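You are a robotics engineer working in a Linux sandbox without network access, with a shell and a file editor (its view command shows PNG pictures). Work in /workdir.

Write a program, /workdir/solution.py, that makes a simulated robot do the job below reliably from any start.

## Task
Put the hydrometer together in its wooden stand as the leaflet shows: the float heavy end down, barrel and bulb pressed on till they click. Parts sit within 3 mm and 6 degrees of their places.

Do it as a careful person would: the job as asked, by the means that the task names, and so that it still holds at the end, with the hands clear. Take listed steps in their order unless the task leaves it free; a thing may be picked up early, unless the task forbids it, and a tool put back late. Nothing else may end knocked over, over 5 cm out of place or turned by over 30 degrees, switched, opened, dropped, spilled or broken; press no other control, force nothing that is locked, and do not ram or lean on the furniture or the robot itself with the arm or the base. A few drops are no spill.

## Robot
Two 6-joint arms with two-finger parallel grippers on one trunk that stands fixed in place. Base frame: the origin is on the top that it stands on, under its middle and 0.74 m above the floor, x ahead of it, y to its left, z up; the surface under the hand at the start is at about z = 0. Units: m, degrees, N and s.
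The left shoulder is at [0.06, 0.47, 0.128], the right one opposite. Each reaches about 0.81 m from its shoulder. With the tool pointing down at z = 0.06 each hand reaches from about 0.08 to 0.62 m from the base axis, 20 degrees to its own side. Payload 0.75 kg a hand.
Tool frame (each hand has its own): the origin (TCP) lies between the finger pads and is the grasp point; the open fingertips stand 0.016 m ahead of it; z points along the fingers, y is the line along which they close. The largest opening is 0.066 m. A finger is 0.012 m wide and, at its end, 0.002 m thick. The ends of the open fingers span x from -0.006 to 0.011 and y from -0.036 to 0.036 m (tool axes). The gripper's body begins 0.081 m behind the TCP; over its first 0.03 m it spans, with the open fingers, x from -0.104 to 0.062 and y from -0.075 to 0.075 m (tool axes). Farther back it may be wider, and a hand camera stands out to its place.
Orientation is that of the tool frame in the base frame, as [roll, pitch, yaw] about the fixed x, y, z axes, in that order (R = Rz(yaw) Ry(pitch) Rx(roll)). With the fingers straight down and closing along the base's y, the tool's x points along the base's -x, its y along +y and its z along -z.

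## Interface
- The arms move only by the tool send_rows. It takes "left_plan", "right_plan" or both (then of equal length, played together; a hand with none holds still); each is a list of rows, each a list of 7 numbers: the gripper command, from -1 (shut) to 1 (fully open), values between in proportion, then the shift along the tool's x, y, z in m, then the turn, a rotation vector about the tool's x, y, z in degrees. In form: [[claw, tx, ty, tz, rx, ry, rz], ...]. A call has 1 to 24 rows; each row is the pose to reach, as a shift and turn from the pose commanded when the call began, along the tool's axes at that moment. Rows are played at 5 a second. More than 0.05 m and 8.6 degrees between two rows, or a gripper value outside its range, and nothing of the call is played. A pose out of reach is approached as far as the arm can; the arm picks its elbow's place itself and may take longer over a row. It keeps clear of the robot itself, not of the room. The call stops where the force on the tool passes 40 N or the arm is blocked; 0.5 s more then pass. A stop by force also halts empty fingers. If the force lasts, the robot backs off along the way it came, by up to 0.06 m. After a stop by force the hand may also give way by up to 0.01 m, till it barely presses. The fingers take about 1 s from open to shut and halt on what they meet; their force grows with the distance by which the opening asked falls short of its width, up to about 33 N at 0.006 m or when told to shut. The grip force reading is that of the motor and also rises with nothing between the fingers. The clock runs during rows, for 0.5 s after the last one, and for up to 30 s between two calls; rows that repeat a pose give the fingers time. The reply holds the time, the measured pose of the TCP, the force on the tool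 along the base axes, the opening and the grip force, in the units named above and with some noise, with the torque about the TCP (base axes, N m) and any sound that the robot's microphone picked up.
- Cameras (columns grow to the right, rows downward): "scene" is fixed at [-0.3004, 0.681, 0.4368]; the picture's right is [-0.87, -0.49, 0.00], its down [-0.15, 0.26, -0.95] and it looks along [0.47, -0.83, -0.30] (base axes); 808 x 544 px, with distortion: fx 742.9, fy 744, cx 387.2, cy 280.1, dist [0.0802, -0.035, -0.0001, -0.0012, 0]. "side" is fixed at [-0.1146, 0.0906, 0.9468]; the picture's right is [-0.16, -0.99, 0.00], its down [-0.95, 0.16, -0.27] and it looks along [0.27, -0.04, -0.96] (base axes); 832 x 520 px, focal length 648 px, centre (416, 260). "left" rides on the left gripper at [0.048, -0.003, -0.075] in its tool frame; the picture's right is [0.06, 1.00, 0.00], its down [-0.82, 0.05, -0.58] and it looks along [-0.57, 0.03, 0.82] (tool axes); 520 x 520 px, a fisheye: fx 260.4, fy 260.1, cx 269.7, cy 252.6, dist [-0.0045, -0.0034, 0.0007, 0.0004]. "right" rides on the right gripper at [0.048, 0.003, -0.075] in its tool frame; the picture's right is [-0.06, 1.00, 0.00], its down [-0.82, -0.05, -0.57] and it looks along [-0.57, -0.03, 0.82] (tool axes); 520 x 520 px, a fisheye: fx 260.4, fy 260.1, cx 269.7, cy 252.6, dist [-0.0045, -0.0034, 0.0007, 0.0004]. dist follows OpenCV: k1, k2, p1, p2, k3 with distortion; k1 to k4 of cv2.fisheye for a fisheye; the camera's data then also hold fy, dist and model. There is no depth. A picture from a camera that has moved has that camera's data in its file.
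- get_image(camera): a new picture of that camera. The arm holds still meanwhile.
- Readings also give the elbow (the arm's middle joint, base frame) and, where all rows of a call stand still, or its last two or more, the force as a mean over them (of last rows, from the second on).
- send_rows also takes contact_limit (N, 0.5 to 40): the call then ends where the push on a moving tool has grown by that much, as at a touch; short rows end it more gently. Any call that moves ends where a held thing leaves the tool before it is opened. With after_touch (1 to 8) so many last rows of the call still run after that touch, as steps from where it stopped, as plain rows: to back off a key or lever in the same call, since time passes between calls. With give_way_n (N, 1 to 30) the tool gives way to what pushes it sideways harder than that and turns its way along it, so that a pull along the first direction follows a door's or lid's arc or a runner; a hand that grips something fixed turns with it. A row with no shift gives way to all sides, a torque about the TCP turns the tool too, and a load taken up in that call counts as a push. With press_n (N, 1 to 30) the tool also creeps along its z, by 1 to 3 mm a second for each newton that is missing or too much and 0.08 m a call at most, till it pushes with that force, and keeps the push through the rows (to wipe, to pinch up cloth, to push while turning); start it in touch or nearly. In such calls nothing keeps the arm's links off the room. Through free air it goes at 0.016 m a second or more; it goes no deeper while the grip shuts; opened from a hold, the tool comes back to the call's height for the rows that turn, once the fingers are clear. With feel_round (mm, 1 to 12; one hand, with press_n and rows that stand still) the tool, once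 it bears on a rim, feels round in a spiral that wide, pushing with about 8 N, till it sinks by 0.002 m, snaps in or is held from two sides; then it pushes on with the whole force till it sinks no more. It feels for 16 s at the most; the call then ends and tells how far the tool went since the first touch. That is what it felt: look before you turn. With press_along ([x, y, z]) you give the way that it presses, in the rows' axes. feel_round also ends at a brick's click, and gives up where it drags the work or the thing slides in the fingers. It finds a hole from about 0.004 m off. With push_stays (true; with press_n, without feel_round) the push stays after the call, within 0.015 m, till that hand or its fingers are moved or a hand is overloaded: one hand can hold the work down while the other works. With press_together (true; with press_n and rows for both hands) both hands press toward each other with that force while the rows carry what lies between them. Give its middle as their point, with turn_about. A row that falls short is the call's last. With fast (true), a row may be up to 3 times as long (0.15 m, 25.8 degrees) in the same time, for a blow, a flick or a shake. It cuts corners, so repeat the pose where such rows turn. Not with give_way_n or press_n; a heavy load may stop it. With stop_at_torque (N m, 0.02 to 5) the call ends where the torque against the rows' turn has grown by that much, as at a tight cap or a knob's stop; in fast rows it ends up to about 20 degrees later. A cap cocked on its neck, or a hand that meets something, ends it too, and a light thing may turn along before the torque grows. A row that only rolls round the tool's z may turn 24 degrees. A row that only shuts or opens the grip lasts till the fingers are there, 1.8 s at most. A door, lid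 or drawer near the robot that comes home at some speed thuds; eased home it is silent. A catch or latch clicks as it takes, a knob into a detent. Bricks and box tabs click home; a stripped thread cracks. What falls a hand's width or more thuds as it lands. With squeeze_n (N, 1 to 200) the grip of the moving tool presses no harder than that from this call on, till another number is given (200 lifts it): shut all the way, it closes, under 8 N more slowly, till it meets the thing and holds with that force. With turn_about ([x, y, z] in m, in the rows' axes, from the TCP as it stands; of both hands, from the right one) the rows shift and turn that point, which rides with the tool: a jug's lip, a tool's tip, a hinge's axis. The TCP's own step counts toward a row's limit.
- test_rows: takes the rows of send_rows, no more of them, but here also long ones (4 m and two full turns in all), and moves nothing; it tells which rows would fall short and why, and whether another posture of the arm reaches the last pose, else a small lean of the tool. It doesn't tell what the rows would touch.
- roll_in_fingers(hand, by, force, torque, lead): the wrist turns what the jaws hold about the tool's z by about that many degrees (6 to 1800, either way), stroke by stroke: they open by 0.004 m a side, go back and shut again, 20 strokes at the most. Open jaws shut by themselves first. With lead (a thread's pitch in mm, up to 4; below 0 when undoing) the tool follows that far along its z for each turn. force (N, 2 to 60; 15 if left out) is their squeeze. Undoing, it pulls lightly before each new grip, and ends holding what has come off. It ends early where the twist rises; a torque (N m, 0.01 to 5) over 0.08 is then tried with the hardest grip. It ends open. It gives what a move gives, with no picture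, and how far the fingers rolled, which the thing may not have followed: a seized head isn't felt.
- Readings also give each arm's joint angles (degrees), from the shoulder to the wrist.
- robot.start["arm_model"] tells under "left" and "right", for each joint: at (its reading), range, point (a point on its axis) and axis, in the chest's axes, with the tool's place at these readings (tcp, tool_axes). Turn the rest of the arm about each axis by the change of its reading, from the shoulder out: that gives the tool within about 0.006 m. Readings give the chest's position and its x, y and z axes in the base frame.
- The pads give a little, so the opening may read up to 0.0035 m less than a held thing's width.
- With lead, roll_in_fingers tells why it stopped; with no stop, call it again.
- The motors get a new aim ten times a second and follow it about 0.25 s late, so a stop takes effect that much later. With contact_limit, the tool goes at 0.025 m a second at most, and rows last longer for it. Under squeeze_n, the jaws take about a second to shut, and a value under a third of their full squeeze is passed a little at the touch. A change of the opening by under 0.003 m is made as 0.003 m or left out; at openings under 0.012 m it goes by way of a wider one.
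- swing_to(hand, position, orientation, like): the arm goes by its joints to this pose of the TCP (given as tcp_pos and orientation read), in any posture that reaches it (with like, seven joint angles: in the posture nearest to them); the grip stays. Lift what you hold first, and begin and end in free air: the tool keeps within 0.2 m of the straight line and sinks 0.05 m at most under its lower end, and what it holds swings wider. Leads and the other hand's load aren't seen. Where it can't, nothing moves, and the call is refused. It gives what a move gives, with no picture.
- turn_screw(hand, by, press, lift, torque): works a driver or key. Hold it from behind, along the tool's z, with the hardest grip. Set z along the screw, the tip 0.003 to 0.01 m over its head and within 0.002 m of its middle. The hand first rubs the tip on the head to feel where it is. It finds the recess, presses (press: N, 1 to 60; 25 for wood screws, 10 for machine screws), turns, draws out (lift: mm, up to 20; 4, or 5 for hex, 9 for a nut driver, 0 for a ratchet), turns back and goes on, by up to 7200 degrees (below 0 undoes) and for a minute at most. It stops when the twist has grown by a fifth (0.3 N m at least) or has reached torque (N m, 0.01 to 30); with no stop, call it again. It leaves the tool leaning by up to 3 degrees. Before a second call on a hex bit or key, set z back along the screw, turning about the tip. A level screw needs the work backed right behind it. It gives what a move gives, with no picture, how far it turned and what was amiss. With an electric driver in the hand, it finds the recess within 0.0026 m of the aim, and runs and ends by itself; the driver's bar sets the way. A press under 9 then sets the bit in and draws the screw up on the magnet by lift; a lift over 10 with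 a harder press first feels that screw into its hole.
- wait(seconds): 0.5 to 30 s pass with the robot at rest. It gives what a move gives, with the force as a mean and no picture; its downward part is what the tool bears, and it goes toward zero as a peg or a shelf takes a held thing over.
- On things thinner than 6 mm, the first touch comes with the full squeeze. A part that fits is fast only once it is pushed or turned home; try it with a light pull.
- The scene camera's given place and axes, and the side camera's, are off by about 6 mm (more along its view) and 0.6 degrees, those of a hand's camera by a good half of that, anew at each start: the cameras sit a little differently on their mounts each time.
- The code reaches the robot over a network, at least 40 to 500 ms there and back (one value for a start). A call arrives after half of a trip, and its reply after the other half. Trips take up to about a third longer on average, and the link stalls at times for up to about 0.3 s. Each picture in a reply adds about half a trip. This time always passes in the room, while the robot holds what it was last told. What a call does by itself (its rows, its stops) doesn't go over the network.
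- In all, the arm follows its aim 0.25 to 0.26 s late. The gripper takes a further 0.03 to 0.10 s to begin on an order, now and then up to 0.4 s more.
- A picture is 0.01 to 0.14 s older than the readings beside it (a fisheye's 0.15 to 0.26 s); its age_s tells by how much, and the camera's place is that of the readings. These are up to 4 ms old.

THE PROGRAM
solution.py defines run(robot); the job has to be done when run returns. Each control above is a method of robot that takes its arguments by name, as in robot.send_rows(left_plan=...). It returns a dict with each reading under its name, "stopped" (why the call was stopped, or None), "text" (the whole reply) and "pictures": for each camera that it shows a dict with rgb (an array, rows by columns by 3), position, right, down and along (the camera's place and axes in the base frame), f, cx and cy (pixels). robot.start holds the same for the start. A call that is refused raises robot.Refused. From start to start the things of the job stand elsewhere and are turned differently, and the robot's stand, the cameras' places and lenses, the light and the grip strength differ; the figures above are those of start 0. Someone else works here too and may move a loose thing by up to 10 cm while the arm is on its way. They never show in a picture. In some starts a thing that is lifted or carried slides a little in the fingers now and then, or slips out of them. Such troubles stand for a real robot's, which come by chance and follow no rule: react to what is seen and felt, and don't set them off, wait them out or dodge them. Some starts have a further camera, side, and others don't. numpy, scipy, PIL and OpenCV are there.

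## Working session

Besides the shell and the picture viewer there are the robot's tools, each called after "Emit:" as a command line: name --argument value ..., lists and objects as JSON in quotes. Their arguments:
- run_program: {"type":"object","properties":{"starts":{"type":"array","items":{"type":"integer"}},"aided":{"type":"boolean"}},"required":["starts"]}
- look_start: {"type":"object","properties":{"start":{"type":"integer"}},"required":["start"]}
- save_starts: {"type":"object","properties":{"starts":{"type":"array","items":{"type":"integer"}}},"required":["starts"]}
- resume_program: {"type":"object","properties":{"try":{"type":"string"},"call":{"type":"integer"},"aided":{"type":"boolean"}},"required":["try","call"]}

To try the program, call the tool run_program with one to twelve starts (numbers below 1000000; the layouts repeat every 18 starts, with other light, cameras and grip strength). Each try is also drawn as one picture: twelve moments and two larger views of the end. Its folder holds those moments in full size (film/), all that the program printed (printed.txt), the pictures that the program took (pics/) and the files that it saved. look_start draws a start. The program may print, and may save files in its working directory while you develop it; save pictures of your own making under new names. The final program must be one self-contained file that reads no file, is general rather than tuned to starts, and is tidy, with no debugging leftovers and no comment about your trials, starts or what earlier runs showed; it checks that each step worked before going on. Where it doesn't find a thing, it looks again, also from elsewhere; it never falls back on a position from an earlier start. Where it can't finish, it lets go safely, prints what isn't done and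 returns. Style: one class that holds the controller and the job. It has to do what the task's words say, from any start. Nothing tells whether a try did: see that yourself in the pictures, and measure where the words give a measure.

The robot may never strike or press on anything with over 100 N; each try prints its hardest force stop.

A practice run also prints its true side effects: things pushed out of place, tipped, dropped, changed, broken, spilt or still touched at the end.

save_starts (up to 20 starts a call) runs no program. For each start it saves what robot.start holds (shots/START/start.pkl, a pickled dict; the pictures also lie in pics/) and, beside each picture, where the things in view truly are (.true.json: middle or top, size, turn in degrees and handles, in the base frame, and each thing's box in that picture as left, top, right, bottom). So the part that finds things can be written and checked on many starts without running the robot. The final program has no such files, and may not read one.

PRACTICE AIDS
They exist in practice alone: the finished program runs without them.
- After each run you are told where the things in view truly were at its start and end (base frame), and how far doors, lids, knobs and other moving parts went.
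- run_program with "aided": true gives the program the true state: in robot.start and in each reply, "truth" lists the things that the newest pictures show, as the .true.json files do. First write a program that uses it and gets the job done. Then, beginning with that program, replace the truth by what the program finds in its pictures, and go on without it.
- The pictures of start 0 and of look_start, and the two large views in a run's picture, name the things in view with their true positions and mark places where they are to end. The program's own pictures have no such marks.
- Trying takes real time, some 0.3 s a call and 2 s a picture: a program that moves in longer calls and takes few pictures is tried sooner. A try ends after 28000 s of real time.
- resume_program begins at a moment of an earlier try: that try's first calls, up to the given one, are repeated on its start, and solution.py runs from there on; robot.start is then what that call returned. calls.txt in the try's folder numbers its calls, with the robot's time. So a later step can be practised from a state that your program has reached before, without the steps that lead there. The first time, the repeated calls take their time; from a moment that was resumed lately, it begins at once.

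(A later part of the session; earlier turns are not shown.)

```bash
cd /workdir; sed -n 300,570p src/d_class.py
```

```text
                    yield low, rest.wobble
                if gap < 8 * MM and level and name in PARTS:
                    yield high, rest.wobble
                if distance(fixtures, np.r_[top[:2, 3], BLOCK_TOP]) < 5 * MM and name in PARTS and name not in RACKS:
                    yield top, rest.wobble + 4

    def convincing(self, view, name, fit, others):
        """Most of the thing is in sight, it has its paint, and it is not a drawing on white paper."""
        edges, paint = self.visible_edges(view, name, fit.pose, others), MODELS[name].paint
        in_sight = (edges.weights @ edges.shown) / (edges.weights @ (edges.shown | edges.covered) + 1)
        within = lookup(view.paints, edges.pixels - edges.normals * 2)[edges.shown & (edges.paints == paint)]
        around = lookup(view.paints, edges.pixels + edges.normals * 6)[edges.shown & edges.bare]
        painted = name in RACKS or (within == paint).sum() > .4 * (len(within) + 1)
        on_paper = (around == WHITE).sum() >= (.08 if name in FIXTURES else .3) * (len(around) + 15)
        return fit.amount > 14 and fit.strain < 25 and in_sight > .7 and painted and not on_paper

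    def detect(self, view, name):
        """Looks for a thing anywhere in the picture. If it is not there, what was believed before stands."""
        before = dict(self.things), self.doubt.copy()
        others, trials, finds = self.others(view, name), [], []
        for pose, wobble in self.trial_poses(view, name):
            guess = self.suppose(view, name, pose, wobble)
            edges = self.visible_edges(view, name, guess.pose, others)
            trials.append((self.search(view, guess, edges, 150)[1] - .01 * wobble, pose, wobble))
        for _, pose, wobble in sorted(trials, key=lambda trial: -trial[0])[:6]:
            fit = self.match(view, name, others, self.suppose(view, name, pose, wobble), (6, 4, 3, 2, 1.5, 1.5))
            if fit and fit.amount and self.convincing(view, name, fit, others):
                finds.append((fit.support - .008 * wobble - .002 * fit.strain, fit, pose, wobble))
        self.things, self.doubt = before
        merit, fit, pose, wobble = max(finds, key=lambda find: find[0], default=(0, None, None, None))
        if merit > .5:
            self.hints[name] = apply(self.camera(view.hand) @ fit.pose, SIGNS[name].mark / 2)[0]
        if merit < (.8 if name in FIXTURES else .65):
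            return False
        self.suppose(view, name, pose, wobble)
        self.absorb(self.expected(view.hand, name), fit)
        return True

    def locate_leaflet(self, views):
        """Finds the leaflet, if it stands in front where the arms pass, as a sloping white sheet in all views."""
        def paints_at(probes):
            return np.hstack([lookup(view.paints, project(view.picture, apply(inverse(view.camera) @ poses, probes)))
                              for view in views])

        best = np.array([.35, 0, -90 * DEG])
        for scale in (1, .3, .1):
            draws = best + self.random.uniform(-1, 1, (2000, 3)) * scale * (.13, .3, 45 * DEG)
            poses = shift(draws[:, X], draws[:, Y], 0) @ turn(Z, draws[:, 2])
            on, off = paints_at(ON_SHEET), paints_at(OFF_SHEET)
            sheets = (on == WHITE).sum(1) - 3 * (on == TABLE).sum(1)
            winner = np.argmax(sheets - 3 * (off == WHITE).sum(1) + (off == TABLE).sum(1))
            best = draws[winner]
        printed = 0
        for view in views:
            sheet = drawing(view.picture, MODELS['leaflet'], inverse(view.camera) @ poses[winner])
            printed += ((render(view.hidden, [sheet]) % 16 == WHITE) & (view.paints == RED)).sum()
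        if sheets[winner] > 0 and printed > 100:
            self.assume('leaflet', poses[winner], np.zeros(6))

    def look(self, hand, wanted=()):
        """Takes a picture and tracks all that is known. Wanted things that are not where they were are sought."""
        view, seen = self.take_view(hand), {}
        for name in (*FIXTURES, *PARTS):
            seen[name] = self.track(view, name) if name in self.things else False
            if seen[name] is False and name in wanted:
                seen[name] = self.detect(view, name)
        view.seen, view.camera = seen, self.camera(hand)
        return view

    # ------------------------------------------------------------ planning

    def angles_for(self, hand, tool):
        """The joint readings at which the tool truly has these poses."""
        angles = ideal_angles(hand, tool)
        for _ in range(3):
            slip = inverse(tool_frame(hand, angles, self.arms[hand].error)) @ tool_frame(hand, angles)
            angles = ideal_angles(hand, tool @ slip)
        return angles

    def obstacles(self, hand, ignore=()):
        solids = ROOM + MAST + ARM_FEET
        for name, thing in self.things.items():
            if name not in ignore and thing.carrier != hand:
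                solids += placed(self.pose(name), MODELS[name].solids)
        other, = set(SIDE) - {hand}
        frames = joint_frames(other, self.parking(other))
        return solids + placed(frames[2], [drum(55, -50, 350)]) + placed(frames[5], [box(210, 170, -250, 20, -35)])

    def cargo_balls(self, name, grip):
        balls = []
        for solid in placed(grip, MODELS[name].solids):
            radius, half = solid.half
            size = min(radius, half)
            ring = np.r_[circle(radius - size)[::6], [(0, 0)]] if radius > size else np.zeros((1, 2))
            heights = np.linspace(size - half, half - size, int(half / size) + 1)
            spots = np.array([(*xy, z) for xy in ring for z in heights])
            balls += [(*spot, size) for spot in apply(solid.pose, spots)]
        return np.array(balls)

    def clearance(self, hand, angles, opening, solids, cargo=np.zeros((0, 4)), finger_solids=None):
        """Least gap between the arm and anything else. The fingers need less room than the rest."""
        _, shoulder, elbow, _, _, tool = joint_frames(hand, angles, self.arms[hand].error)
        links = ((tool, HAND_BALLS), (elbow, FOREARM_BALLS), (shoulder, UPPER_ARM_BALLS))
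        centres = np.concatenate([apply(pose, balls[:, :3]) for pose, balls in links], -2)
        gaps = [distance(solids, centres) - np.concatenate([balls[:, 3] for _, balls in links]) - 4 * MM]
        tips = np.r_[finger_balls(opening), cargo]
        gaps.append(distance(solids if finger_solids is None else finger_solids, apply(tool, tips[:, :3])) - tips[:, 3])
        outer = np.r_[HAND_BALLS[HAND_BALLS[:, X] != 0], tips[::6]]
        for link, solid in ((shoulder, drum(45, 0, 320)), (elbow, drum(22, 0, 270))):
            own = distance([solid], apply(inverse(link) @ tool, outer[:, :3])) - outer[:, 3]
            gaps.append(np.where(own > 0, np.inf, own))
        return np.concatenate(gaps, -1).min(-1)

    def room_at(self, hand, tools, *surroundings, **options):
        """Joint readings for tool poses, and the clearance there: minus infinity where the arm cannot go."""
        angles = self.angles_for(hand, tools)
        usable = joint_room(hand, angles) > 0
        gaps = np.full(usable.shape, -np.inf)
        if usable.any():
            gaps[usable] = self.clearance(hand, angles[usable], *surroundings, **options)
        return angles, gaps

    def spaced(self, hand, start, end, step=.03):
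        """Postures from start (left out) to end, close enough together to be rows."""
        tools = tool_frame(hand, np.linspace(start, end, 13))
        moves = untwist(inverse(tools[:-1]) @ tools[1:])
        count = 12 * max(length(moves[:, :3]).max() / step, length(moves[:, 3:]).max() / (step * 240 * DEG))
        return np.linspace(start, end, int(count) + 2)[1:]

    def route(self, hand, goal):
        """Postures to pass through on the way to a goal, as well clear of everything as can be."""
        arm, solids, name = self.arms[hand], self.obstacles(hand), self.held(hand)
        cargo = self.cargo_balls(name, self.things[name].pose) if name else np.zeros((0, 4))
        ends = np.array([arm.angles, goal])
        end_gaps = self.clearance(hand, ends, arm.opening, solids, cargo)
        end_tools = tool_frame(hand, ends, arm.error)

        def free(start, end):
            path = self.spaced(hand, start, end, .015)
            gone = length(tool_frame(hand, path, arm.error)[:, None, :3, 3] - end_tools[:, :3, 3])
            needed = np.minimum((end_gaps - 2 * MM + .15 * gone).min(1), margin)
            return (self.clearance(hand, path, arm.opening, solids, cargo) > needed).all()

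        for margin in np.array([20, 20, 17, 17, 14, 14, 11, 11]) * MM:
            if free(*ends):
                return [goal]
            offsets = self.random.normal(size=(150, 1, 3)) * self.random.uniform(0, .06, (150, 1, 1))
            offsets[..., Z] += np.linspace(.02, .22, 150)[:, None]
            vias = self.angles_for(hand, shift(*np.moveaxis(offsets, -1, 0)) @ end_tools).reshape(-1, 6)
            blend = self.random.random((len(vias), 1))
            vias = np.r_[vias, vias * blend + self.random.permutation(vias) * (1 - blend)]
            vias = vias[joint_room(hand, vias) > 0]
            vias = vias[self.clearance(hand, vias, arm.opening, solids, cargo) > margin + 2 * MM]
            costs = [length((vias - end) * (3, 3, 2, 1, 1, .4)) for end in ends]
            for via in vias[np.argsort(costs[0] + costs[1])[:25]]:
                if free(ends[0], via) and free(via, goal):
                    return [via, goal]
            exits = [[via for via in vias[np.argsort(cost)[:90:3]] if free(end, via)] for end, cost in zip(ends, costs)]
            for first in exits[0][::3]:
                for second in exits[1][::3]:
                    if free(first, second):
                        return [first, second, goal]
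        raise Trouble('there is no free way for the %s arm' % hand)

    # ------------------------------------------------------------ moving

    def play(self, hand, aims, **options):
        """Sends joint aims as rows. False if the arm was stopped or fell short."""
        arm = self.arms[hand]
        for first in range(0, len(aims), 24):
            batch = aims[first:first + 24]
            moves = untwist(inverse(tool_frame(hand, arm.aim)) @ tool_frame(hand, batch))
            rows = np.c_[np.full(len(batch), arm.claw), moves[:, :3], moves[:, 3:] / DEG].tolist()
            reply = self.robot.send_rows(**{hand + '_plan': rows}, **options)
            self.read(reply)
            if reply['stopped'] or any('out of reach' in key for key in reply):
                arm.aim = arm.angles.copy()
                return False
            arm.aim = batch[-1]
        return True

    def follow(self, hand, path, **options):
        """Leads each joint by its sag and friction so that it comes to rest on the path's end, and learns the sag."""
        arm = self.arms[hand]
        before, wanted = arm.angles, path[-1] - arm.angles
        lead = np.where(np.abs(wanted) > .04 * DEG, arm.sag + np.sign(wanted) * FRICTION, arm.aim - arm.angles - wanted)
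        if not self.play(hand, np.r_[path, path[-1:]] + lead, **options):
            raise Trouble('the %s arm was held up' % hand)
        lag, moved = arm.aim - arm.angles, arm.angles - before
        arm.sag += .6 * (np.abs(moved) > .2 * DEG) * (lag - np.sign(moved) * FRICTION - arm.sag)
        arm.sag = np.clip(arm.sag, lag - FRICTION, lag + FRICTION)

    def travel(self, hand, goal):
        for via in self.route(hand, goal):
            self.follow(hand, self.spaced(hand, self.arms[hand].angles, via))

    def glide(self, hand, tool, step=.008, **options):
        """Moves the tool along a straight line."""
        start = self.pose(hand)
        move = untwist(inverse(start) @ tool)
        count = int(max(length(move[:3]) / step, length(move[3:]) / (3 * DEG))) + 1
        path = self.angles_for(hand, start @ twist(np.linspace(0, 1, count + 1)[1:, None] * move))
        if joint_room(hand, path).min() < -.9 * DEG:
            raise Trouble('the %s arm cannot reach that far' % hand)
        self.follow(hand, path, **options)

    def nudge(self, hand, move):
        """A short change of the aim, which is the steadiest way to place the tool."""
        before, after = self.angles_for(hand, np.array([np.eye(4), shift(*move)]) @ self.pose(hand))
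        shares = np.r_[np.linspace(0, 1, int(length(move) / (4 * MM)) + 2)[1:], 1]
        if not self.play(hand, self.arms[hand].aim + np.outer(shares, after - before)):
            raise Trouble('the %s arm was held up' % hand)

    def swing(self, hand, angles):
        """A move by the joints, which also makes the robot's own aim known."""
        arm, tool, sign = self.arms[hand], tool_frame(hand, angles), -SIDE[hand]
        like = np.insert(angles * [sign, 1, 1, sign, 1, sign], 2, 0) / DEG
        orientation = Rotation.from_matrix(tool[:3, :3]).as_euler('xyz', degrees=True)
        self.read(self.robot.swing_to(hand=hand, position=tool[:3, 3].tolist(), orientation=orientation.tolist(),
                                      like=like.tolist()))
        arm.aim, arm.sag = angles, np.zeros(6)

    def set_opening(self, hand, opening, **options):
        arm = self.arms[hand]
        arm.claw = float(np.clip(2 * opening / OPENING - 1, -1, 1))
        for _ in range(5):
            before = arm.opening
            self.play(hand, np.array([arm.aim] * 2), **options)
            if min(abs(arm.opening - before), abs(arm.opening - opening) / 10) < .3 * MM:
                break

    @staticmethod
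    def parking(hand):
        return ideal_angles(hand, shift(.33, .43 * SIDE[hand], .3) @ pointing(0, 0))

    def wake(self):
        """Lifts both hands above the leaflet and takes them to their own sides."""
        for hand, arm in self.arms.items():
            parking = self.parking(hand)
            for goal in (np.r_[arm.angles[0], parking[1:5], arm.angles[5]], parking):
                self.follow(hand, self.spaced(hand, arm.angles, goal))
            self.swing(hand, parking)

    def view_spot(self, hands, spot, reach, lean, azimuth=None):
        """Takes a hand to where its camera has a spot in sight, and returns that hand, or None if none gets there."""
        grid = combinations(range(0, 360, 15), range(-20, 70, 10), (.8, 1, 1.3))
        azimuths, leans, reaches = grid * [[DEG], [DEG], [reach]]
        tools = shift(*spot) @ pointing(azimuths, leans) @ shift(0, 0, -reaches)
        choices = []
        for hand in hands:
            angles, gaps = self.room_at(hand, tools, OPENING, self.obstacles(hand) + [HEADROOM])
            costs = (np.abs(leans - lean) + 2 * np.abs(np.log(reaches / reach)) + np.where(gaps > 20 * MM, 0, np.inf)
                     + .05 * length(angles - self.arms[hand].angles))
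            if azimuth is not None:
                costs += 1 - np.cos(azimuths - azimuth)
            choices.append((costs.min(), hand, angles[costs.argmin()]))
        cost, hand, angles = min(choices, key=lambda choice: choice[0])
        if cost == np.inf:
            return None
        self.engage(hand)
        self.travel(hand, angles)
        if self.arms[hand].claw < 1 and not self.held(hand):
            self.set_opening(hand, OPENING)
        return hand

    def engage(self, hand):
        other, = set(SIDE) - {hand}
        if length(self.arms[other].angles - self.parking(other)) > 10 * DEG:
            self.travel(other, self.parking(other))
```

```bash
cd /workdir; sed -n 1,290p src/e_job.py
```

```text
    # ------------------------------------------------------------ finding things

    def survey(self):
        self.wake()
        views = []
        for hand, side in SIDE.items():
            for x, y, azimuth in ((.19, .25, -90), (.19, .04, -90), (.2, .15, 0)):
                if self.view_spot([hand], (x, y * side, 0), .27, 0, azimuth * side * DEG):
                    views.append(self.look(hand, [name for name in SIGNS if name not in RACKS]))
        self.locate_leaflet(views)
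        for name in RACKS.values():
            if name not in self.things and name in self.hints:
                self.scan(name, [self.hints[name]] * 3)
        for name in ('stand', *PARTS):
            if name not in self.things:
                self.find(name)
        return True

    def forget(self, name):
        if name in self.things:
            self.hints[name] = self.pose(name)[:3, 3] * (1, 1, 0)
            del self.things[name]

    def scan(self, name, spots):
        """Looks at spots, from changing sides, until a thing is found. A glimpse of it is followed up at once."""
        wanted = [name] + [fixture for fixture in FIXTURES if fixture not in self.things]
        spots, glimpses = list(spots), 0
        self.hints.pop(name, None)
        for count in itertools.count():
            if name in self.hints and glimpses < 6:
                spots.insert(0, self.hints.pop(name))
                glimpses += 1
            if not spots:
                return False
            azimuth = (180, 250, 110, 215)[count % 4] * DEG
            hand = self.view_spot(SIDE, spots.pop(0), .16 if name in RACKS else .2, 30 * DEG, azimuth)
            if hand and self.look(hand, wanted).seen[name]:
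                return True

    def find(self, name):
        """Looks for a thing where it is likeliest to be, and then all over the workplace."""
        self.forget(name)
        likely = [self.hints[name]] if name in self.hints else []
        if RACKS.get(name) in self.things:
            likely.append(self.pose(RACKS[name])[:3, 3] + (0, 0, .08))
        grid = np.array([(x, y, 0) for x in (.04, .19, .34) for y in np.linspace(-.34, .34, 5)])
        grid = grid[np.argsort(length(grid - (likely or grid)[0]))]
        if not self.scan(name, likely * 3 + list(grid) * 3):
            raise Missing('the %s is nowhere to be seen' % name)

    # ------------------------------------------------------------ choosing a grip

    def seated(self, name, height):
        """The frame on the axis of a part's host at some height."""
        return self.pose(STEPS[name].host) @ shift(0, 0, height)

    @staticmethod
    def tightness(gaps, rooms):
        nearness = np.exp(-np.abs(gaps) / (5 * MM)) + np.exp(-np.abs(rooms) / (2 * DEG))
        return np.where(gaps > 0, 3 * nearness, np.inf)

    def way_costs(self, hand, ways, *surroundings, **options):
        """How awkward it is to pass through each of some sequences of tool poses (the first axis runs along them)."""
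        gaps, rooms = np.full(ways.shape[1:-2], np.inf), np.full(ways.shape[1:-2], np.inf)
        for tools in ways:
            left = gaps > 0
            angles, gap = self.room_at(hand, tools[left], *surroundings, **options)
            gaps[left], rooms[left] = np.minimum(gaps[left], gap), np.minimum(rooms[left], joint_room(hand, angles))
        return self.tightness(gaps, rooms)

    def place_options(self, hand, name, grips, opening):
        """For each grip (the tool in the part's axes), the best turn about the host's axis, and what that costs."""
        task, turns = STEPS[name], turn(Z, np.arange(0, 360, 10) * DEG)
        heights = task.seat if name in SNAPPING else task.release, task.entry + 25 * MM
        ways = [self.seated(name, height) @ turns @ grips[:, None] for height in heights]
        if name == 'bulb':
            square = turn(Z, np.arctan2(-grips[:, X, Y], grips[:, Y, Y]))
            ways += [self.seated(name, task.entry) @ turns @ (square @ foot @ inverse(square) @ grips)[:, None]
                     for foot in (HOOK_STARTS[0], turn(Y, HOOK_TILT))]
        ways = np.array(ways)
        costs = self.way_costs(hand, ways, opening, self.obstacles(hand, (name,)), finger_solids=ROOM)
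        forearm = joint_frames(hand, ideal_angles(hand, ways[0]))[3]
        levers = np.cross(ways[0, ..., :3, 3] - forearm[..., :3, 3], (0, 0, 1))
        costs += np.abs((levers * forearm[..., :3, Z]).sum(-1)) * (12 if name in SNAPPING else 3)
        return turns[costs.argmin(1)], costs.min(1)

    def choose_grip(self, name, pose, direct=True):
        """The hand and grip that best suit where the part lies and, if direct, also where it has to go."""
        task, choice = STEPS[name], Record(cost=np.inf)
        least, best_lean, most = task.leans
        if direct:
            sites, (leans, skews) = task.sites, combinations(np.arange(least, most + DEG, 5 * DEG), [0])
        else:
            sites = task.sites + MAKESHIFT_SITES[name]
            leans, skews = combinations(range(-150, 151, 10), (-15, 0, 15)) * DEG
        spins = turn(Z, np.arctan2(pose[Z, Y], pose[Z, X]) + np.arange(0, 360, 6) * DEG)
        for (rank, site), spare, hand in itertools.product(enumerate(sites), (20, 10), SIDE):
            solids, opening = self.obstacles(hand, (name,)), min(site.width + spare * MM, OPENING)
            grips = site.place @ turn(X, skews) @ pointing(0, leans) @ inverse(site.pad)
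            costs = np.abs(leans - best_lean) * (2 if direct else .3) + 6 * np.abs(skews) + .5 * rank + (spare < 20)
            if direct:
                costs += self.place_options(hand, name, grips, opening)[1]
            hopeful = (costs < choice.cost) & (np.abs(leans) <= site.steepest)
            grips, costs = spins @ grips[hopeful, None], costs[hopeful, None]
            tools = pose @ grips
            ways = np.array([tools @ shift(0, 0, -back) for back in (0, .02, .05)] + [shift(0, 0, task.lift) @ tools])
            costs = costs + 5 * tools[..., Z, Y] ** 2 + self.way_costs(
                hand, ways, opening, solids + placed(pose, MODELS[name].solids), finger_solids=solids)
            costs += self.random.random(costs.shape) ** .2 * max(self.setbacks - 1, 0)
            if costs.size and costs.min() < choice.cost:
                best = np.unravel_index(costs.argmin(), costs.shape)
                choice = Record(cost=costs[best], hand=hand, grip=grips[best], site=site, opening=opening)
        return choice

    # ------------------------------------------------------------ taking and leaving a part

    def hover(self, name):
        """Brings an open hand before a part and makes sure that the part is still as it was. Returns the grip."""
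        for _ in range(6):
            if name not in self.things:
                self.find(name)
            thing, pose = self.things[name], self.pose(name)
            choice = self.choose_grip(name, pose)
            if choice.cost > AWKWARD:
                makeshift = self.choose_grip(name, pose, direct=False)
                choice = makeshift if makeshift.cost + 6 < choice.cost else choice
            if choice.cost == np.inf:
                self.forget(name)
                continue
            self.engage(choice.hand)
            self.set_opening(choice.hand, choice.opening)
            self.travel(choice.hand, self.angles_for(choice.hand, pose @ choice.grip @ shift(0, 0, -.05)))
            if not self.look(choice.hand, [name]).seen[name]:
                self.forget(name)
            elif self.things[name] is thing and abs(self.pose(name)[Z, 3] - pose[Z, 3]) < 4 * MM:
                if length(untwist(inverse(pose) @ self.pose(name))[3:]) < 9 * DEG:
                    return choice
        raise Trouble('the %s cannot be gripped where it is' % name)

    def approach(self, hand, name, goal):
        """Takes the open fingers round a part, to a pose that each new look at the part may correct."""
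        self.glide(hand, goal() @ shift(0, 0, -.02))
        if self.look(hand).seen[name] is False:
            raise Trouble('the %s has moved' % name)
        for _ in range(4):
            miss = (goal() - self.pose(hand))[:3, 3]
            if length(miss) < MM or self.arms[hand].force[Z] > 14:
                break
            self.nudge(hand, miss if length(miss) < 6 * MM else miss * .8)
        if self.look(hand).seen[name] is False:
            raise Trouble('the %s has moved' % name)

    def grasp(self, name):
        """Closes a hand on a part. The flat pads centre what they meet and lay the part's axis in their own plane."""
        choice = self.hover(name)
        hand, arm, site = choice.hand, self.arms[choice.hand], choice.site
        arm.wide = choice.opening
        try:
            self.approach(hand, name, lambda: self.pose(name) @ choice.grip)
        except Trouble:
            if not self.entered(name):
                self.forget(name)
            raise
        self.set_opening(hand, 0, squeeze_n=STEPS[name].squeeze)
        if not .55 * site.width < arm.opening < site.width + 6 * MM:
            raise Trouble('the fingers did not close on the %s' % name)
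        arm.shut, arm.site, arm.misses = arm.opening, site, 0
        held = inverse(self.pose(hand)) @ self.pose(name) @ shift(0, 0, site.place[Z, 3])
        held = frame(swung(held, held[:3, Z] * (1, 0, 1)), held[:3, 3] * (1, 0, 1))
        self.assume(name, shift(0, -site.place[Y, 3], 0) @ held @ shift(0, 0, -site.place[Z, 3]),
                    spread(1.5, .5, 1.5, .7, 3, .7), hand)
        return hand

    def check_hold(self, hand, name):
        """Measures anew how a part sits in the fingers, and how its host stands."""
        arm = self.arms[hand]
        if arm.opening < .6 * arm.shut:
            raise Trouble('the %s has slipped out' % name)
        arm.misses = arm.misses + 1 if self.look(hand).seen[name] is False else 0
        if arm.misses:
            raise Trouble('the %s is not seen in the fingers' % name)

    def pick(self, name):
        hand = self.grasp(name)
        if not self.entered(name):
            self.glide(hand, shift(0, 0, STEPS[name].lift) @ self.pose(hand), .005)
        self.loosen(name, spread(.5, .5, .5, 1, 2, 1))
        self.check_hold(hand, name)
        return hand

    def withdraw(self, hand, moves):
        """Shifts the tool by the first of some moves that the arm has room for, if any."""
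        exits = shift(*moves.T) @ self.pose(hand)
        usable = self.room_at(hand, exits, self.arms[hand].opening, ROOM + MAST + ARM_FEET)[1] > 0
        if usable.any():
            self.glide(hand, exits[usable.argmax()])

    def let_go(self, hand):
        """Opens the fingers and draws them back, or else up. What they held is taken to stay about where it was."""
        name = self.held(hand)
        if name:
            self.assume(name, self.pose(name), spread(3, 3, 3, 4, 4, 4))
        self.set_opening(hand, self.arms[hand].wide)
        ways = [unit((0, 0, up) - (1 - up) * self.pose(hand)[:3, Z]) for up in (0, .5, 1)]
        self.withdraw(hand, np.array([way * far for way in ways for far in (.06, .04)]))

    def set_down(self, hand, name):
        """Lays the held part on a free spot, so that it can be taken with a better grip."""
        grip, solids = inverse(self.things[name].pose), self.obstacles(hand)
        spots = np.array([(x, y * SIDE[hand], 0) for x in np.arange(.1, .33, .03) for y in np.arange(0, .33, .03)])
        spots = spots[np.argsort(-distance(solids[1:], spots + (0, 0, 5 * MM)))[:24]]
        rests = np.array([rest.poses[0] for rest in SIGNS[name].rests if rest.wobble < 5 or name == 'nozzle'])
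        rests = (rests[:, None] @ turn(Z, np.arange(0, 360, 5) * DEG)).reshape(-1, 4, 4)
        rests = rests[np.abs((rests @ grip)[:, Z, Y]) < .35]
        rests = rests[np.argsort((rests @ grip)[:, Z, Z])[:6]]
        middle = np.array([[0, 0, SIGNS[name].mark[0, Z] / (2 if name in RACKS else 1)]])
        rests = shift(*(apply(rests, middle)[:, 0] * (-1, -1, 0)).T) @ rests
        poses = shift(*spots.T)[:, None, None] @ turn(Z, np.arange(0, 360, 20) * DEG)[:, None] @ rests
        poses = poses.reshape(-1, 4, 4)
        ways = np.array([poses @ grip, shift(0, 0, .04) @ poses @ grip, poses @ grip @ shift(0, 0, -.06)])
        costs = self.way_costs(hand, ways, self.arms[hand].wide, solids, finger_solids=solids[1:])
        costs, best = costs + self.random.random(len(poses)), Record(cost=np.inf)
        for index in np.argsort(costs)[:min(20, np.isfinite(costs).sum())]:
            cost = costs[index] + min(self.choose_grip(name, poses[index]).cost, 20)
            if cost < best.cost:
                best = Record(cost=cost, pose=poses[index])
            if cost < 3.5:
                break
        if best.cost == np.inf:
            raise Trouble('there is no place to put the %s down' % name)
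        self.travel(hand, self.angles_for(hand, shift(0, 0, .04) @ best.pose @ grip))
        self.look(hand)
        self.glide(hand, shift(0, 0, 10 * MM) @ best.pose @ inverse(self.things[name].pose))
        self.lower(hand, name, best.pose, -2 * MM)
        self.let_go(hand)
        self.look(hand, [name])

    # ------------------------------------------------------------ putting a part in its place

    def aligned(self, name, seat):
        """The tool's pose that has the held part's axis on that of a frame, with its foot at the origin."""
        return frame(swung(self.pose(name), seat[:3, Z]), seat[:3, 3]) @ inverse(self.things[name].pose)

    def foot(self, name, axis):
        return (inverse(axis) @ self.pose(name))[:3, 3]

    def entered(self, name):
        pose = inverse(self.seated(name, STEPS[name].entry)) @ self.pose(name)
        return pose[Z, 3] < -4 * MM and length(pose[:2, 3]) < 5 * MM and pose[Z, Z] > np.cos(12 * DEG)

    def mouth(self, hand, name):
        """The frame at which a part enters its host, turned so that the fingers close along its y axis."""
        mouth = self.seated(name, STEPS[name].entry)
        across = (inverse(mouth) @ self.pose(hand))[:2, Y]
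        return mouth @ turn(Z, np.arctan2(-across[X], across[Y]))

    def lower(self, hand, name, axis, end, stride=2 * MM):
        """Lowers the held part step by step, steering its foot along a frame's z axis. False if it meets something."""
        arm, foot = self.arms[hand], self.foot(name, axis)
        behind, free = 0, np.inf
        while foot[Z] > end:
            drop = min(stride, max(foot[Z] - end, 2 * MM))
            self.nudge(hand, axis[:3, :3] @ np.r_[-foot[:2], -drop])
            before, foot = foot, self.foot(name, axis)
            behind = max(0, behind + drop - before[Z] + foot[Z])
            if before[Z] - foot[Z] > .7 * drop:
                behind, free = behind / 2, arm.force[Z]
            if behind > 13 * MM or behind > 3.5 * MM and arm.force[Z] > free + 3.5:
                return False
        return True

    def back_off(self, hand, name, axis, height):
        """Lifts the held part off what it touched. It ends by coming down a little, which takes up the joints' play."""
        self.shaken()
        for rise in (height + 8 * MM, height):
            self.glide(hand, self.aligned(name, axis @ shift(0, 0, rise)), .005)

    def shaken(self):
        """A touch may have tilted what already stands in the stand."""
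        for name, thing in self.things.items():
            if thing.carrier in MODELS:
                self.loosen(name, WOBBLE * (.3 if name == 'nozzle' else 1))

    def drop_in(self, hand, name, offset):
        """Brings the held part's foot straight down into its host."""
        task = STEPS[name]
        self.glide(hand, self.aligned(name, self.mouth(hand, name) @ shift(0, 0, 14 * MM)))
        for end in (5 * MM, max(task.release - task.entry, -5 * MM)):
            self.check_hold(hand, name)
```

```bash
cd /workdir; sed -n 290,560p src/e_job.py; cat src/f_run.py
```

```text
            self.check_hold(hand, name)
            if not self.lower(hand, name, self.mouth(hand, name) @ shift(*offset, 0), end):
                return False
        return True

    def hook_on(self, hand, name, offset):
        """Brings a snug mouth over a neck: tilted, its low edge catches behind the neck, and then it is set upright."""
        for foot in HOOK_STARTS:
            self.glide(hand, self.aligned(name, self.mouth(hand, name) @ foot))
        for end in (7 * MM, -3 * MM):
            self.check_hold(hand, name)
            self.lower(hand, name, self.mouth(hand, name) @ HOOK_LINE @ shift(*offset, 0), end)
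        for foot in HOOK_ENDS:
            self.glide(hand, self.aligned(name, self.mouth(hand, name) @ foot))
            if self.foot(name, self.mouth(hand, name))[Z] > MM:
                return False
        return self.entered(name)

    def enter(self, hand, name):
        """Carries the held part to its host and into it. After each touch on the rim it lifts, looks and aims anew."""
        task, grip = STEPS[name], inverse(self.things[name].pose)
        spin = self.place_options(hand, name, grip[None], self.arms[hand].wide)[0][0]
        self.travel(hand, self.angles_for(hand, self.seated(name, task.entry + 25 * MM) @ spin @ grip))
        for offset in PECKS:
            if name == 'bulb':
                self.disturbed(name)
            self.check_hold(hand, name)
            if (self.hook_on if name == 'bulb' else self.drop_in)(hand, name, offset) or 'snap' in self.heard:
                return
            self.back_off(hand, name, self.mouth(hand, name), 16 * MM)
        raise Trouble('the %s does not go in' % name)

    def slide_down(self, hand, name):
        """Lowers a part that fits loosely as far as the fingers can follow it."""
        task = STEPS[name]
        for _ in range(4):
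            self.lower(hand, name, self.seated(name, 0), task.release, 5 * MM)
            height = self.foot(name, self.seated(name, 0))[Z]
            if height < task.release + 5 * MM:
                return
            self.back_off(hand, name, self.seated(name, 0), height + 6 * MM)
            self.check_hold(hand, name)

    def plumb(self, hand, name):
        """Lowers a part until it hangs right over the place that it will sink to, with the fingers off the rim."""
        task = STEPS[name]
        fingertips = apply(inverse(self.things[name].pose), finger_balls(0)[:, :3])[:, Z].min()
        release = task.entry - fingertips + 6 * MM
        self.lower(hand, name, self.seated(name, 0), release + 13 * MM, 5 * MM)
        for patience in np.linspace(.6, 1.4, 6):
            self.check_hold(hand, name)
            drift = self.mouth(hand, name)[:3, :3] @ (FLOAT_DRIFT * (1, SIDE[hand], 1))
            axis = shift(*self.seated(name, task.seat)[:3, 3] - (0, 0, task.seat) - drift)
            self.lower(hand, name, axis, release)
            if length(self.foot(name, axis)[:2]) < patience * MM:
                return
            self.back_off(hand, name, axis, release + 9 * MM)
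        self.lower(hand, name, axis, release)

    def push(self, hand, name):
        """Pushes harder and harder until the joint clicks, each joint aimed so that the push stays straight."""
        arm, seat = self.arms[hand], self.seated(name, STEPS[name].seat)
        goal = self.angles_for(hand, self.aligned(name, shift(*self.pose('stand')[:2, 3], seat[Z, 3])))
        eased = goal + arm.sag
        for force in range(-3, 31, 3):
            aim = eased - jacobian(hand, goal)[Z] * force / STIFFNESS
            pushed = self.play(hand, np.linspace(arm.aim, aim, 4)[[1, 2, 3, 3]])
            if 'snap' in self.heard or not pushed or self.foot(name, seat)[Z] < -4 * MM or arm.force[Z] > 33:
                break
        self.play(hand, np.linspace(arm.aim, arm.angles + arm.sag, 3)[[1, 2, 2]])

    def press(self, hand, name):
        for _ in range(3):
            self.push(hand, name)
            if 'snap' in self.heard:
                return
            self.shaken()
            self.disturbed(name)
            self.check_hold(hand, name)
        if self.entered(name):
            self.let_go(hand)
        raise Trouble('the %s did not click' % name)

    def well_held(self, hand, name):
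        """The camera has the part in sight, and the arm can take it to its place with this grip."""
        arm, held, task = self.arms[hand], self.things[name].pose, STEPS[name]
        (least, _, most), lean = task.leans, np.arctan2(-held[X, Z], -held[Z, Z])
        return (arm.misses < 3 and any(site is arm.site for site in task.sites)
                and least - 15 * DEG < lean < most + 15 * DEG
                and self.place_options(hand, name, inverse(held)[None], arm.wide)[1][0] < np.inf)

    def insert(self, hand, name):
        self.heard = ''
        if not self.entered(name):
            if not self.well_held(hand, name):
                return self.set_down(hand, name)
            self.enter(hand, name)
        {'nozzle': self.slide_down, 'collar': self.slide_down, 'float': self.plumb}.get(name, self.press)(hand, name)
        self.let_go(hand)
        self.shaken()
        self.confirm(hand, name)

    def confirm(self, hand, name):
        """Checks, from elsewhere too if need be, that a part sits in its place. If not, it counts as loose again."""
        task, left = STEPS[name], self.things[name].pose
        seat = self.seated(name, task.seat)
        spin = np.arctan2(*(inverse(seat) @ left)[[Y, X], X])
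        self.assume(name, shift(0, 0, task.seat) @ turn(Z, spin), spread(1, 1, 1, 1.5, 1.5, 20), task.host)
        for azimuth in (None, 150 * DEG, 210 * DEG, 180 * DEG):
            if azimuth:
                hand = self.view_spot(SIDE, apply(seat, SIGNS[name].mark)[0], .13, 50 * DEG, azimuth) or hand
            if self.look(hand).seen[name] and abs(self.foot(name, self.seated(name, task.seat))[Z]) < 3 * MM:
                self.done.append(name)
                return
        self.assume(name, left, spread(2, 2, 15, 3, 3, 10))
        raise Trouble('the %s is not seen in its place' % name)

    # ------------------------------------------------------------ setting parts right in their places

    def pinch(self, name, ways, costs):
        """Closes a hand lightly on a part that is in its place. Of some ways, each beginning with a grip, the best."""
        ways = np.array([ways[0] @ shift(0, 0, -.05), *ways])
        costs = {one: costs + self.way_costs(one, ways, OPENING, self.obstacles(one, (name,))) for one in SIDE}
        hand = min(SIDE, key=lambda one: costs[one].min())
        if costs[hand].min() == np.inf:
            raise Trouble('the %s cannot be reached in its place' % name)
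        before, grip = ways[:2, costs[hand].argmin()]
        offset = shift(*-self.pose(name)[:3, 3]) @ grip
        self.engage(hand)
        self.set_opening(hand, OPENING)
        self.travel(hand, self.angles_for(hand, before))
        self.approach(hand, name, lambda: shift(*self.pose(name)[:3, 3]) @ offset)
        self.set_opening(hand, 0, squeeze_n=3)
        self.arms[hand].wide = OPENING
        return hand

    def collar_miss(self):
        """The least turn that points a corner of the collar to the stand's front, as seen from aslant above."""
        hand = self.view_spot(SIDE, self.pose('collar')[:3, 3], .16, 25 * DEG, (180 + 50 * self.setbacks) * DEG)
        if not hand or not self.look(hand).seen['collar']:
            raise Trouble('the collar is not seen on the barrel')
        corner = (inverse(self.pose('stand')) @ self.pose('collar'))[:2, X]
        return -np.arctan2(corner[Y], corner[X]) % (60 * DEG) - 30 * DEG

    def square_collar(self):
        """The collar spins as it slides down the barrel, so it is turned from the side to lie as the leaflet shows."""
        azimuths, leans = combinations(range(0, 360, 6), range(50, 91, 5)) * DEG
        grips = shift(*SIGNS['collar'].mark[0]) @ pointing(azimuths, leans) @ inverse(shift(*PAD))
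        for _ in range(5):
            miss = self.collar_miss()
            if abs(miss) < SQUARE:
                return True
            ways = [self.pose('collar') @ turn(Z, miss * share) @ grips for share in (0, .5, 1)]
            hand = self.pinch('collar', ways + [ways[-1] @ shift(0, 0, -.05)], np.abs(leans - 60 * DEG))
            collar = self.pose('collar')
            self.things['collar'].pose = self.things['collar'].pose @ turn(Z, miss)
            self.loosen('collar', spread(.5, .5, .5, 1, 1, 10))
            self.glide(hand, self.pose('collar') @ inverse(collar) @ self.pose(hand))
            self.let_go(hand)
            self.shaken()
        raise Trouble('the collar does not stay as it is turned')

    def leaning(self):
        """How far the bulb's middle is from the stand's axis, as seen from two sides."""
        self.shaken()
        for azimuth in (135 * DEG, 225 * DEG):
            hand = self.view_spot(SIDE, self.pose('stand')[:3, 3] + (0, 0, .14), .16, 30 * DEG, azimuth)
            if not hand or False in map(self.look(hand).seen.get, SNAPPING):
                raise Trouble('the hydrometer does not look whole')
        return (apply(self.pose('bulb'), SIGNS['bulb'].mark)[0] - self.pose('stand')[:3, 3]) * (1, 1, 0)

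    def straighten(self):
        """The snapped joints keep any slight tilt. A light pinch across the lean sets the bulb over the stand."""
        site = STEPS['bulb'].sites[0]
        azimuths, leans = combinations(range(0, 360, 10), range(-40, 61, 10)) * DEG
        grips = pointing(azimuths, leans) @ inverse(site.pad)
        for _ in range(6):
            miss = self.leaning()
            if length(miss) < UPRIGHT:
                return True
            middle = (self.pose('bulb') @ site.place)[:3, 3] - miss * min(1, 4 * MM / length(miss))
            askew = 1 - (grips[:, :3, Y] @ unit(miss)) ** 2
            self.let_go(self.pinch('bulb', [shift(*middle) @ grips], 6 * askew + np.abs(leans - 20 * DEG)))
        raise Trouble('the hydrometer leans in its stand')

    # ------------------------------------------------------------ the job

    def lose(self, hand, name):
        """A part has left the fingers. Over its host it may have stayed there or sunk into its place."""
        if length(self.foot(name, self.seated(name, 0))[:2]) > 8 * MM:
            self.forget(name)
        self.let_go(hand)
        if name in self.things and name not in SNAPPING:
            self.confirm(hand, name)

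    def recover(self):
        """After trouble: frees the hands from wherever they are. A part that is still held is kept."""
        self.shaken()
        for hand, arm in self.arms.items():
            name = self.held(hand)
            if name:
                self.set_opening(hand, 0)
                if arm.opening < .6 * arm.shut:
                    self.lose(hand, name)
                elif not self.entered(name):
                    self.withdraw(hand, np.array([(0, 0, .02), (0, 0, .01)]))
            elif self.pose(hand)[Z, 3] < .27:
                self.let_go(hand)

    def persist(self, action, tries):
        """Repeats an action until it gets through without trouble and says that it is done."""
        troubled = False
        for attempt in range(tries):
            self.setbacks = attempt
            try:
                if troubled:
                    troubled = False
                    self.recover()
                if action():
                    return True
            except (Trouble, self.robot.Refused) as trouble:
                print('Trouble:', trouble)
                troubled = True
                if isinstance(trouble, Missing):
                    break
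        return False

    def mount(self, name):
        if name not in self.done:
            holder = self.things[name].carrier if name in self.things else None
            self.insert(holder if holder in SIDE else self.pick(name), name)
        return name in self.done

    def retire(self, hand):
        """Leaves what a hand still holds on the table or on its host, and takes the hand out of the way."""
        name = self.held(hand)
        if name and self.entered(name):
            self.let_go(hand)
        elif name:
            self.set_down(hand, name)
        self.travel(hand, self.parking(hand))
        return True

    def work(self):
        """Takes the steps in their order. One that fails ends the work, unless the later ones can do without it."""
        steps = [('the %s is not in its place' % name, partial(self.mount, name), 10, True) for name in PARTS]
        steps.insert(0, ('the parts are not all found', self.survey, 2, True))
        steps.insert(4, ('the collar is not turned as the leaflet shows', self.square_collar, 3, False))
        steps.append(('the hydrometer is not seen to stand upright', self.straighten, 3, False))
        undone = [words for words, *_ in steps]
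        for words, action, tries, needed in steps:
            if self.persist(action, tries):
                undone.remove(words)
            elif needed:
                break
        for hand in SIDE:
            if not self.persist(partial(self.retire, hand), 3):
                undone.append('the %s hand is not put away' % hand)
        print('Not done: ' + '; '.join(undone) if undone else 'The hydrometer is assembled.')


def run(robot):
    Assembler(robot).work()
```

```bash
cd /workdir; ls runs | tail -8; echo; cat runs/049_start200/printed.txt | head -40; echo; cat dev/t14.py; cat dev/t9.py; cat dev/t3.py
```

```text
047_start206
048_start0
049_start200
049_start201
049_start207
049_start208
049_start209
049_start210

victim nozzle {'collar', 'nozzle'}
Trouble: dropped for a test
Trouble: the nozzle has moved
Trouble: the nozzle has moved
Trouble: row 1 steps farther than a row can; nothing moved
Trouble: the nozzle has moved
Trouble: the nozzle has moved
Trouble: the nozzle cannot be gripped where it is
Trouble: the nozzle has moved
Trouble: the fingers did not close on the nozzle
Trouble: the nozzle cannot be gripped where it is
Not done: the nozzle is not in its place; the barrel is not in its place; the collar is not in its place; the collar is not turned as the leaflet shows; the float is not in its place; the bulb is not in its place; the hydrometer is not seen to stand upright



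class Forcer(Dropper):
    """Takes some parts by a makeshift site the first time."""
    def hover(self, name):
        self.forcing = name in self.forced and (self.dropped or name != self.victim)
        try:
            return super().hover(name)
        finally:
            self.forcing = False

    def set_down(self, hand, name):
        self.forced.discard(name)
        return super().set_down(hand, name)

    forcing = False

    def choose_grip(self, name, pose, direct=True):
        if not self.forcing: return super().choose_grip(name, pose, direct)
        task = STEPS[name]; sites = task.sites; task.sites = ()
        try:
            c = super().choose_grip(name, pose, False)
        finally:
            task.sites = sites
        return c if c.cost < np.inf else super().choose_grip(name, pose, direct)


def run(robot):
    R = Recorder(robot); A = Forcer(R); t = time.process_time()
    import os; s = int(os.getcwd().split('start')[-1])
    A.victim, A.share = ('nozzle', 'nozzle', 'barrel', 'float')[s % 4], .45
    A.forced = {A.victim, 'collar'} | ({'bulb'} if s % 2 else set())
    print('victim', A.victim, A.forced)
    try:
        A.work()
    except Exception:
        traceback.print_exc(); traceback.print_exc(file=LOG)
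    log('END calls', R.calls, 'time', R.time, 'looks', A.count, 'cpu %.0f' % (time.process_time() - t), A.done)


class Dropper(Debug):
    """Drops one part on its way (which part and where depend on the start's first reading)."""
    dropped = False

    def enter(self, hand, name):
        if name == self.victim and not self.dropped:
            self.dropped = True; arm = self.arms[hand]; grip = inverse(self.things[name].pose)
            spin = self.place_options(hand, name, grip[None], arm.wide)[0][0]
            goal = self.angles_for(hand, self.seated(name, STEPS[name].entry + 25 * MM) @ spin @ grip)
            path, a = [], arm.angles
            for via in self.route(hand, goal):
                path += list(self.spaced(hand, a, via)); a = via
            self.follow(hand, np.array(path[:max(1, int(len(path) * self.share))]))
            log('DROP', name, 'at', self.pose(name)[:3, 3] / MM)
            arm.claw = 1.; self.play(hand, np.array([arm.aim] * 4)); arm.claw = -1.
            raise Trouble('dropped for a test')
        return super().enter(hand, name)


def run(robot):
    R = Recorder(robot); A = Dropper(R); t = time.process_time()
    import os; s = int(os.getcwd().split('start')[-1])
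    A.victim, A.share = PARTS[s % 5], (.15, .45, .7)[s // 5 % 3]
    print('victim', A.victim, A.share)
    try:
        A.work()
    except Exception:
        traceback.print_exc(); traceback.print_exc(file=LOG)
    log('END calls', R.calls, 'time', R.time, 'looks', A.count, 'cpu %.0f' % (time.process_time() - t), A.done)


import pickle, time, traceback, functools
np.set_printoptions(precision=1, suppress=True, linewidth=200)
TRUE = {'nozzle': 'rubber nozzle', 'collar': 'yellow collar', 'float': 'striped float', 'barrel': 'clear barrel', 'bulb': 'red rubber bulb',
        'leaflet': 'leaflet', 'short rack': 'drying rack', 'long rack': 'long drying rack'}
MID = dict(nozzle=.0295, barrel=.0675, collar=.007, float=.0475, bulb=.036)
LOG = open('log.txt', 'w', buffering=1)


def log(*a, **k):
    print(*a, file=LOG, **k)


class Recorder:
    def __init__(self, robot):
        self.robot, self.start, self.Refused, self.calls = robot, robot.start, robot.Refused, 0
        self.truth = {t['name']: t for t in robot.start.get('truth') or []}
        self.time, self.fresh = 0, {}

    def __getattr__(self, name):
        def call(**k):
            r = getattr(self.robot, name)(**k)
            self.calls += 1
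            self.time = r.get('time', self.time)
            if name == 'get_image': self.fresh = {t['name']: t for t in r.get('truth') or []}
            self.truth.update({t['name']: t for t in r.get('truth') or []})
            odd = [(a, b) for a, b in r.items() if 'allow a turn' not in a and not a.startswith(('left_', 'right_', 'chest', 'text', 'truth', 'pictures', 'stopped', 'time', 'taken', 'stops so'))]
            if r.get('stopped') or odd:
                log('  !! call', self.calls, 't', self.time, r.get('stopped'), odd)
            return r
        return call


class Debug(Assembler):
    count, depth, views, fits = 0, 0, [], {}

    def match(self, view, name, *a):
        fit = super().match(view, name, *a)
        if fit and (len(a) == 2 or fit.support > float(self.fits.get(name, '0/').split('/')[0])): self.fits[name] = '%.2f/%.0f' % (fit.support, fit.strain)
        return fit

    def look(self, hand, wanted=()):
        self.fits = {}
        before = pickle.dumps((self.things, self.arms, self.doubt, self.done))
        v = super().look(hand, wanted); R = self.robot; self.count += 1
        im = cv2.resize((255 * (v.picture['rgb'][:, :, ::-1] / 255.) ** .7).astype(np.uint8), None, fx=2, fy=2, interpolation=cv2.INTER_CUBIC)
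        for n in self.things:
            if n == 'leaflet': continue
            e = self.visible_edges(v, n, self.expected(hand, n).pose, self.others(v, n))
            for u in e.pixels[e.shown]: cv2.circle(im, tuple(int(a * 16) for a in (u + .5) * 2 - .5), 14, (255, 0, 255) if v.seen[n] else (0, 0, 255), -1, shift=4)
        cv2.imwrite('look%02d.jpg' % self.count, im, [cv2.IMWRITE_JPEG_QUALITY, 85])
        pickle.dump(dict(before=before, hand=hand, wanted=wanted, picture=v.picture, truth=R.fresh), open('look%02d.pkl' % self.count, 'wb'))
        s = ' '.join((n[0] + 'r' if 'rack' in n else n[:3]) + {True: '+', False: '-'}[s] + (self.fits.get(n, '') if n in PARTS else '') for n, s in v.seen.items() if s is not None and (n in self.things or n in wanted))
        n = self.held(hand); extra = ''
        if n and TRUE[n] in R.fresh:
            t = R.fresh[TRUE[n]]; T = self.pose(n); host = STEPS[n].host
            err = apply(T, np.array([[0, 0, MID[n]]]))[0] - t['centre']
            if host in MID and TRUE[host] in R.fresh and host in self.things:
                err = err - (apply(self.pose(host), np.array([[0, 0, MID[host]]]))[0] - R.fresh[TRUE[host]]['centre'])
                extra = ' htilt %.1f/%.1f' % (np.degrees(np.arccos(min(1, self.pose(host)[2, 2]))), R.fresh[TRUE[host]]['tilt'])
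            extra = ' err %s tilt %.1f/%.1f' % (err / MM, np.degrees(np.arccos(T[2, 2])), t['tilt']) + extra
        log('  ' * self.depth + 'L%d c%d %s %s%s' % (self.count, R.calls, hand[0], s, extra))
        return v

    def nudge(self, hand, move, *a):
        super().nudge(hand, move, *a)
        n = self.held(hand)
        if n and (self.in_enter or self.in_plumb) and not self.in_hook_on:
            seat = self.seated(n, STEPS[n].entry if self.in_enter else STEPS[n].seat)
            if self.in_plumb: seat = shift(*seat[:3, 3])
            out = (inverse(seat) @ self.camera(hand))[:2, 3]
            foot = self.foot(n, seat @ turn(Z, np.arctan2(out[1], out[0]))) / MM
            if foot[2] < 3 or self.in_plumb and foot[2] < 55: log('  ' * self.depth + '. foot', n, foot, 'F %.1f' % self.arms[hand].force[2])

    def leaning(self):
        m = super().leaning(); t = self.robot.truth
        log('  ' * self.depth + 'lean', m / MM, *([np.array(t[TRUE[n]]['centre']) / MM for n in ('nozzle', 'bulb')] if t else []))
        return m

    def collar_miss(self):
        m = super().collar_miss(); t = self.robot.truth
        log('  ' * self.depth + 'collar miss %.1f' % (m / DEG), 'true %.0f' % (-t[TRUE['collar']]['yaw'] % 60 - 30) if t else '')
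        return m

    def play(self, hand, aims, **options):
        ok = super().play(hand, aims, **options)
        n = self.held(hand)
        if self.in_hook_on: log('  ' * self.depth + '. foot', self.foot(n, self.mouth(hand, n)) / MM, 'tilt %.1f' % np.degrees(np.arccos(self.pose(n)[2, 2])), 'F', self.arms[hand].force)
        if 0: log('  ' * self.depth + '. pad', (inverse(self.pose('collar')) @ self.pose(hand) @ shift(*PAD))[:3, 3] / MM, 'F', self.arms[hand].force, 'w %.1f' % (self.arms[hand].opening / MM))
        if self.in_push: log('  ' * self.depth + '. tool', self.pose(hand)[:3, 3] / MM, 'foot', self.foot(n, self.seated(n, STEPS[n].seat)) / MM if n else '', 'F', self.arms[hand].force, 'w %.1f' % (self.arms[hand].opening / MM))
        return ok

    def choose_grip(self, name, pose, *a, **k):
        c = super().choose_grip(name, pose, *a, **k)
        if c.cost < np.inf:
            T = pose @ c.grip
            log('  ' * self.depth + 'grip', name, a, c.hand, 'c%.1f site %.0f/%.0f lean %.0f az %.0f open %.0f at' % (c.cost, c.site.place[2, 3] / MM, c.site.place[1, 3] / MM, np.degrees(np.arccos(-c.grip[2, 2])), np.degrees(np.arctan2(T[1, 2], T[0, 2])), c.opening / MM), pose[:3, 3] / MM)
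        else: log('  ' * self.depth + 'grip', name, a, 'NONE', pose[:3, 3] / MM)
        return c

    in_square_collar = in_enter = in_hook_on = in_push = in_plumb = False


def traced(name):
    plain = getattr(Debug, name)

    def method(self, *a, **k):
        log('  ' * self.depth + '> %s %s c%d t%.0f' % (name, ' '.join(x for x in a if isinstance(x, str)), self.robot.calls, self.robot.time))
        self.depth += 1; setattr(self, 'in_' + name, True)
        try:
            return plain(self, *a, **k)
        except Trouble as t:
            if not getattr(t, 'told', 0): log('  ' * self.depth + 'TROUBLE', t, 'c%d' % self.robot.calls); t.told = 1
            raise
        finally:
            self.depth -= 1; setattr(self, 'in_' + name, False)
    setattr(Debug, name, method)


for _name in 'survey find pick set_down insert enter push hook_on slide_down confirm recover straighten plumb retire square_collar pinch'.split():
    if hasattr(Debug, _name): traced(_name)


def run(robot):
    R = Recorder(robot); A = Debug(R); t = time.process_time()
    try:
        A.work()
    except Exception:
        traceback.print_exc(); traceback.print_exc(file=LOG)
    log('END calls', R.calls, 'time', R.time, 'looks', A.count, 'cpu %.0f' % (time.process_time() - t), A.done)
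```

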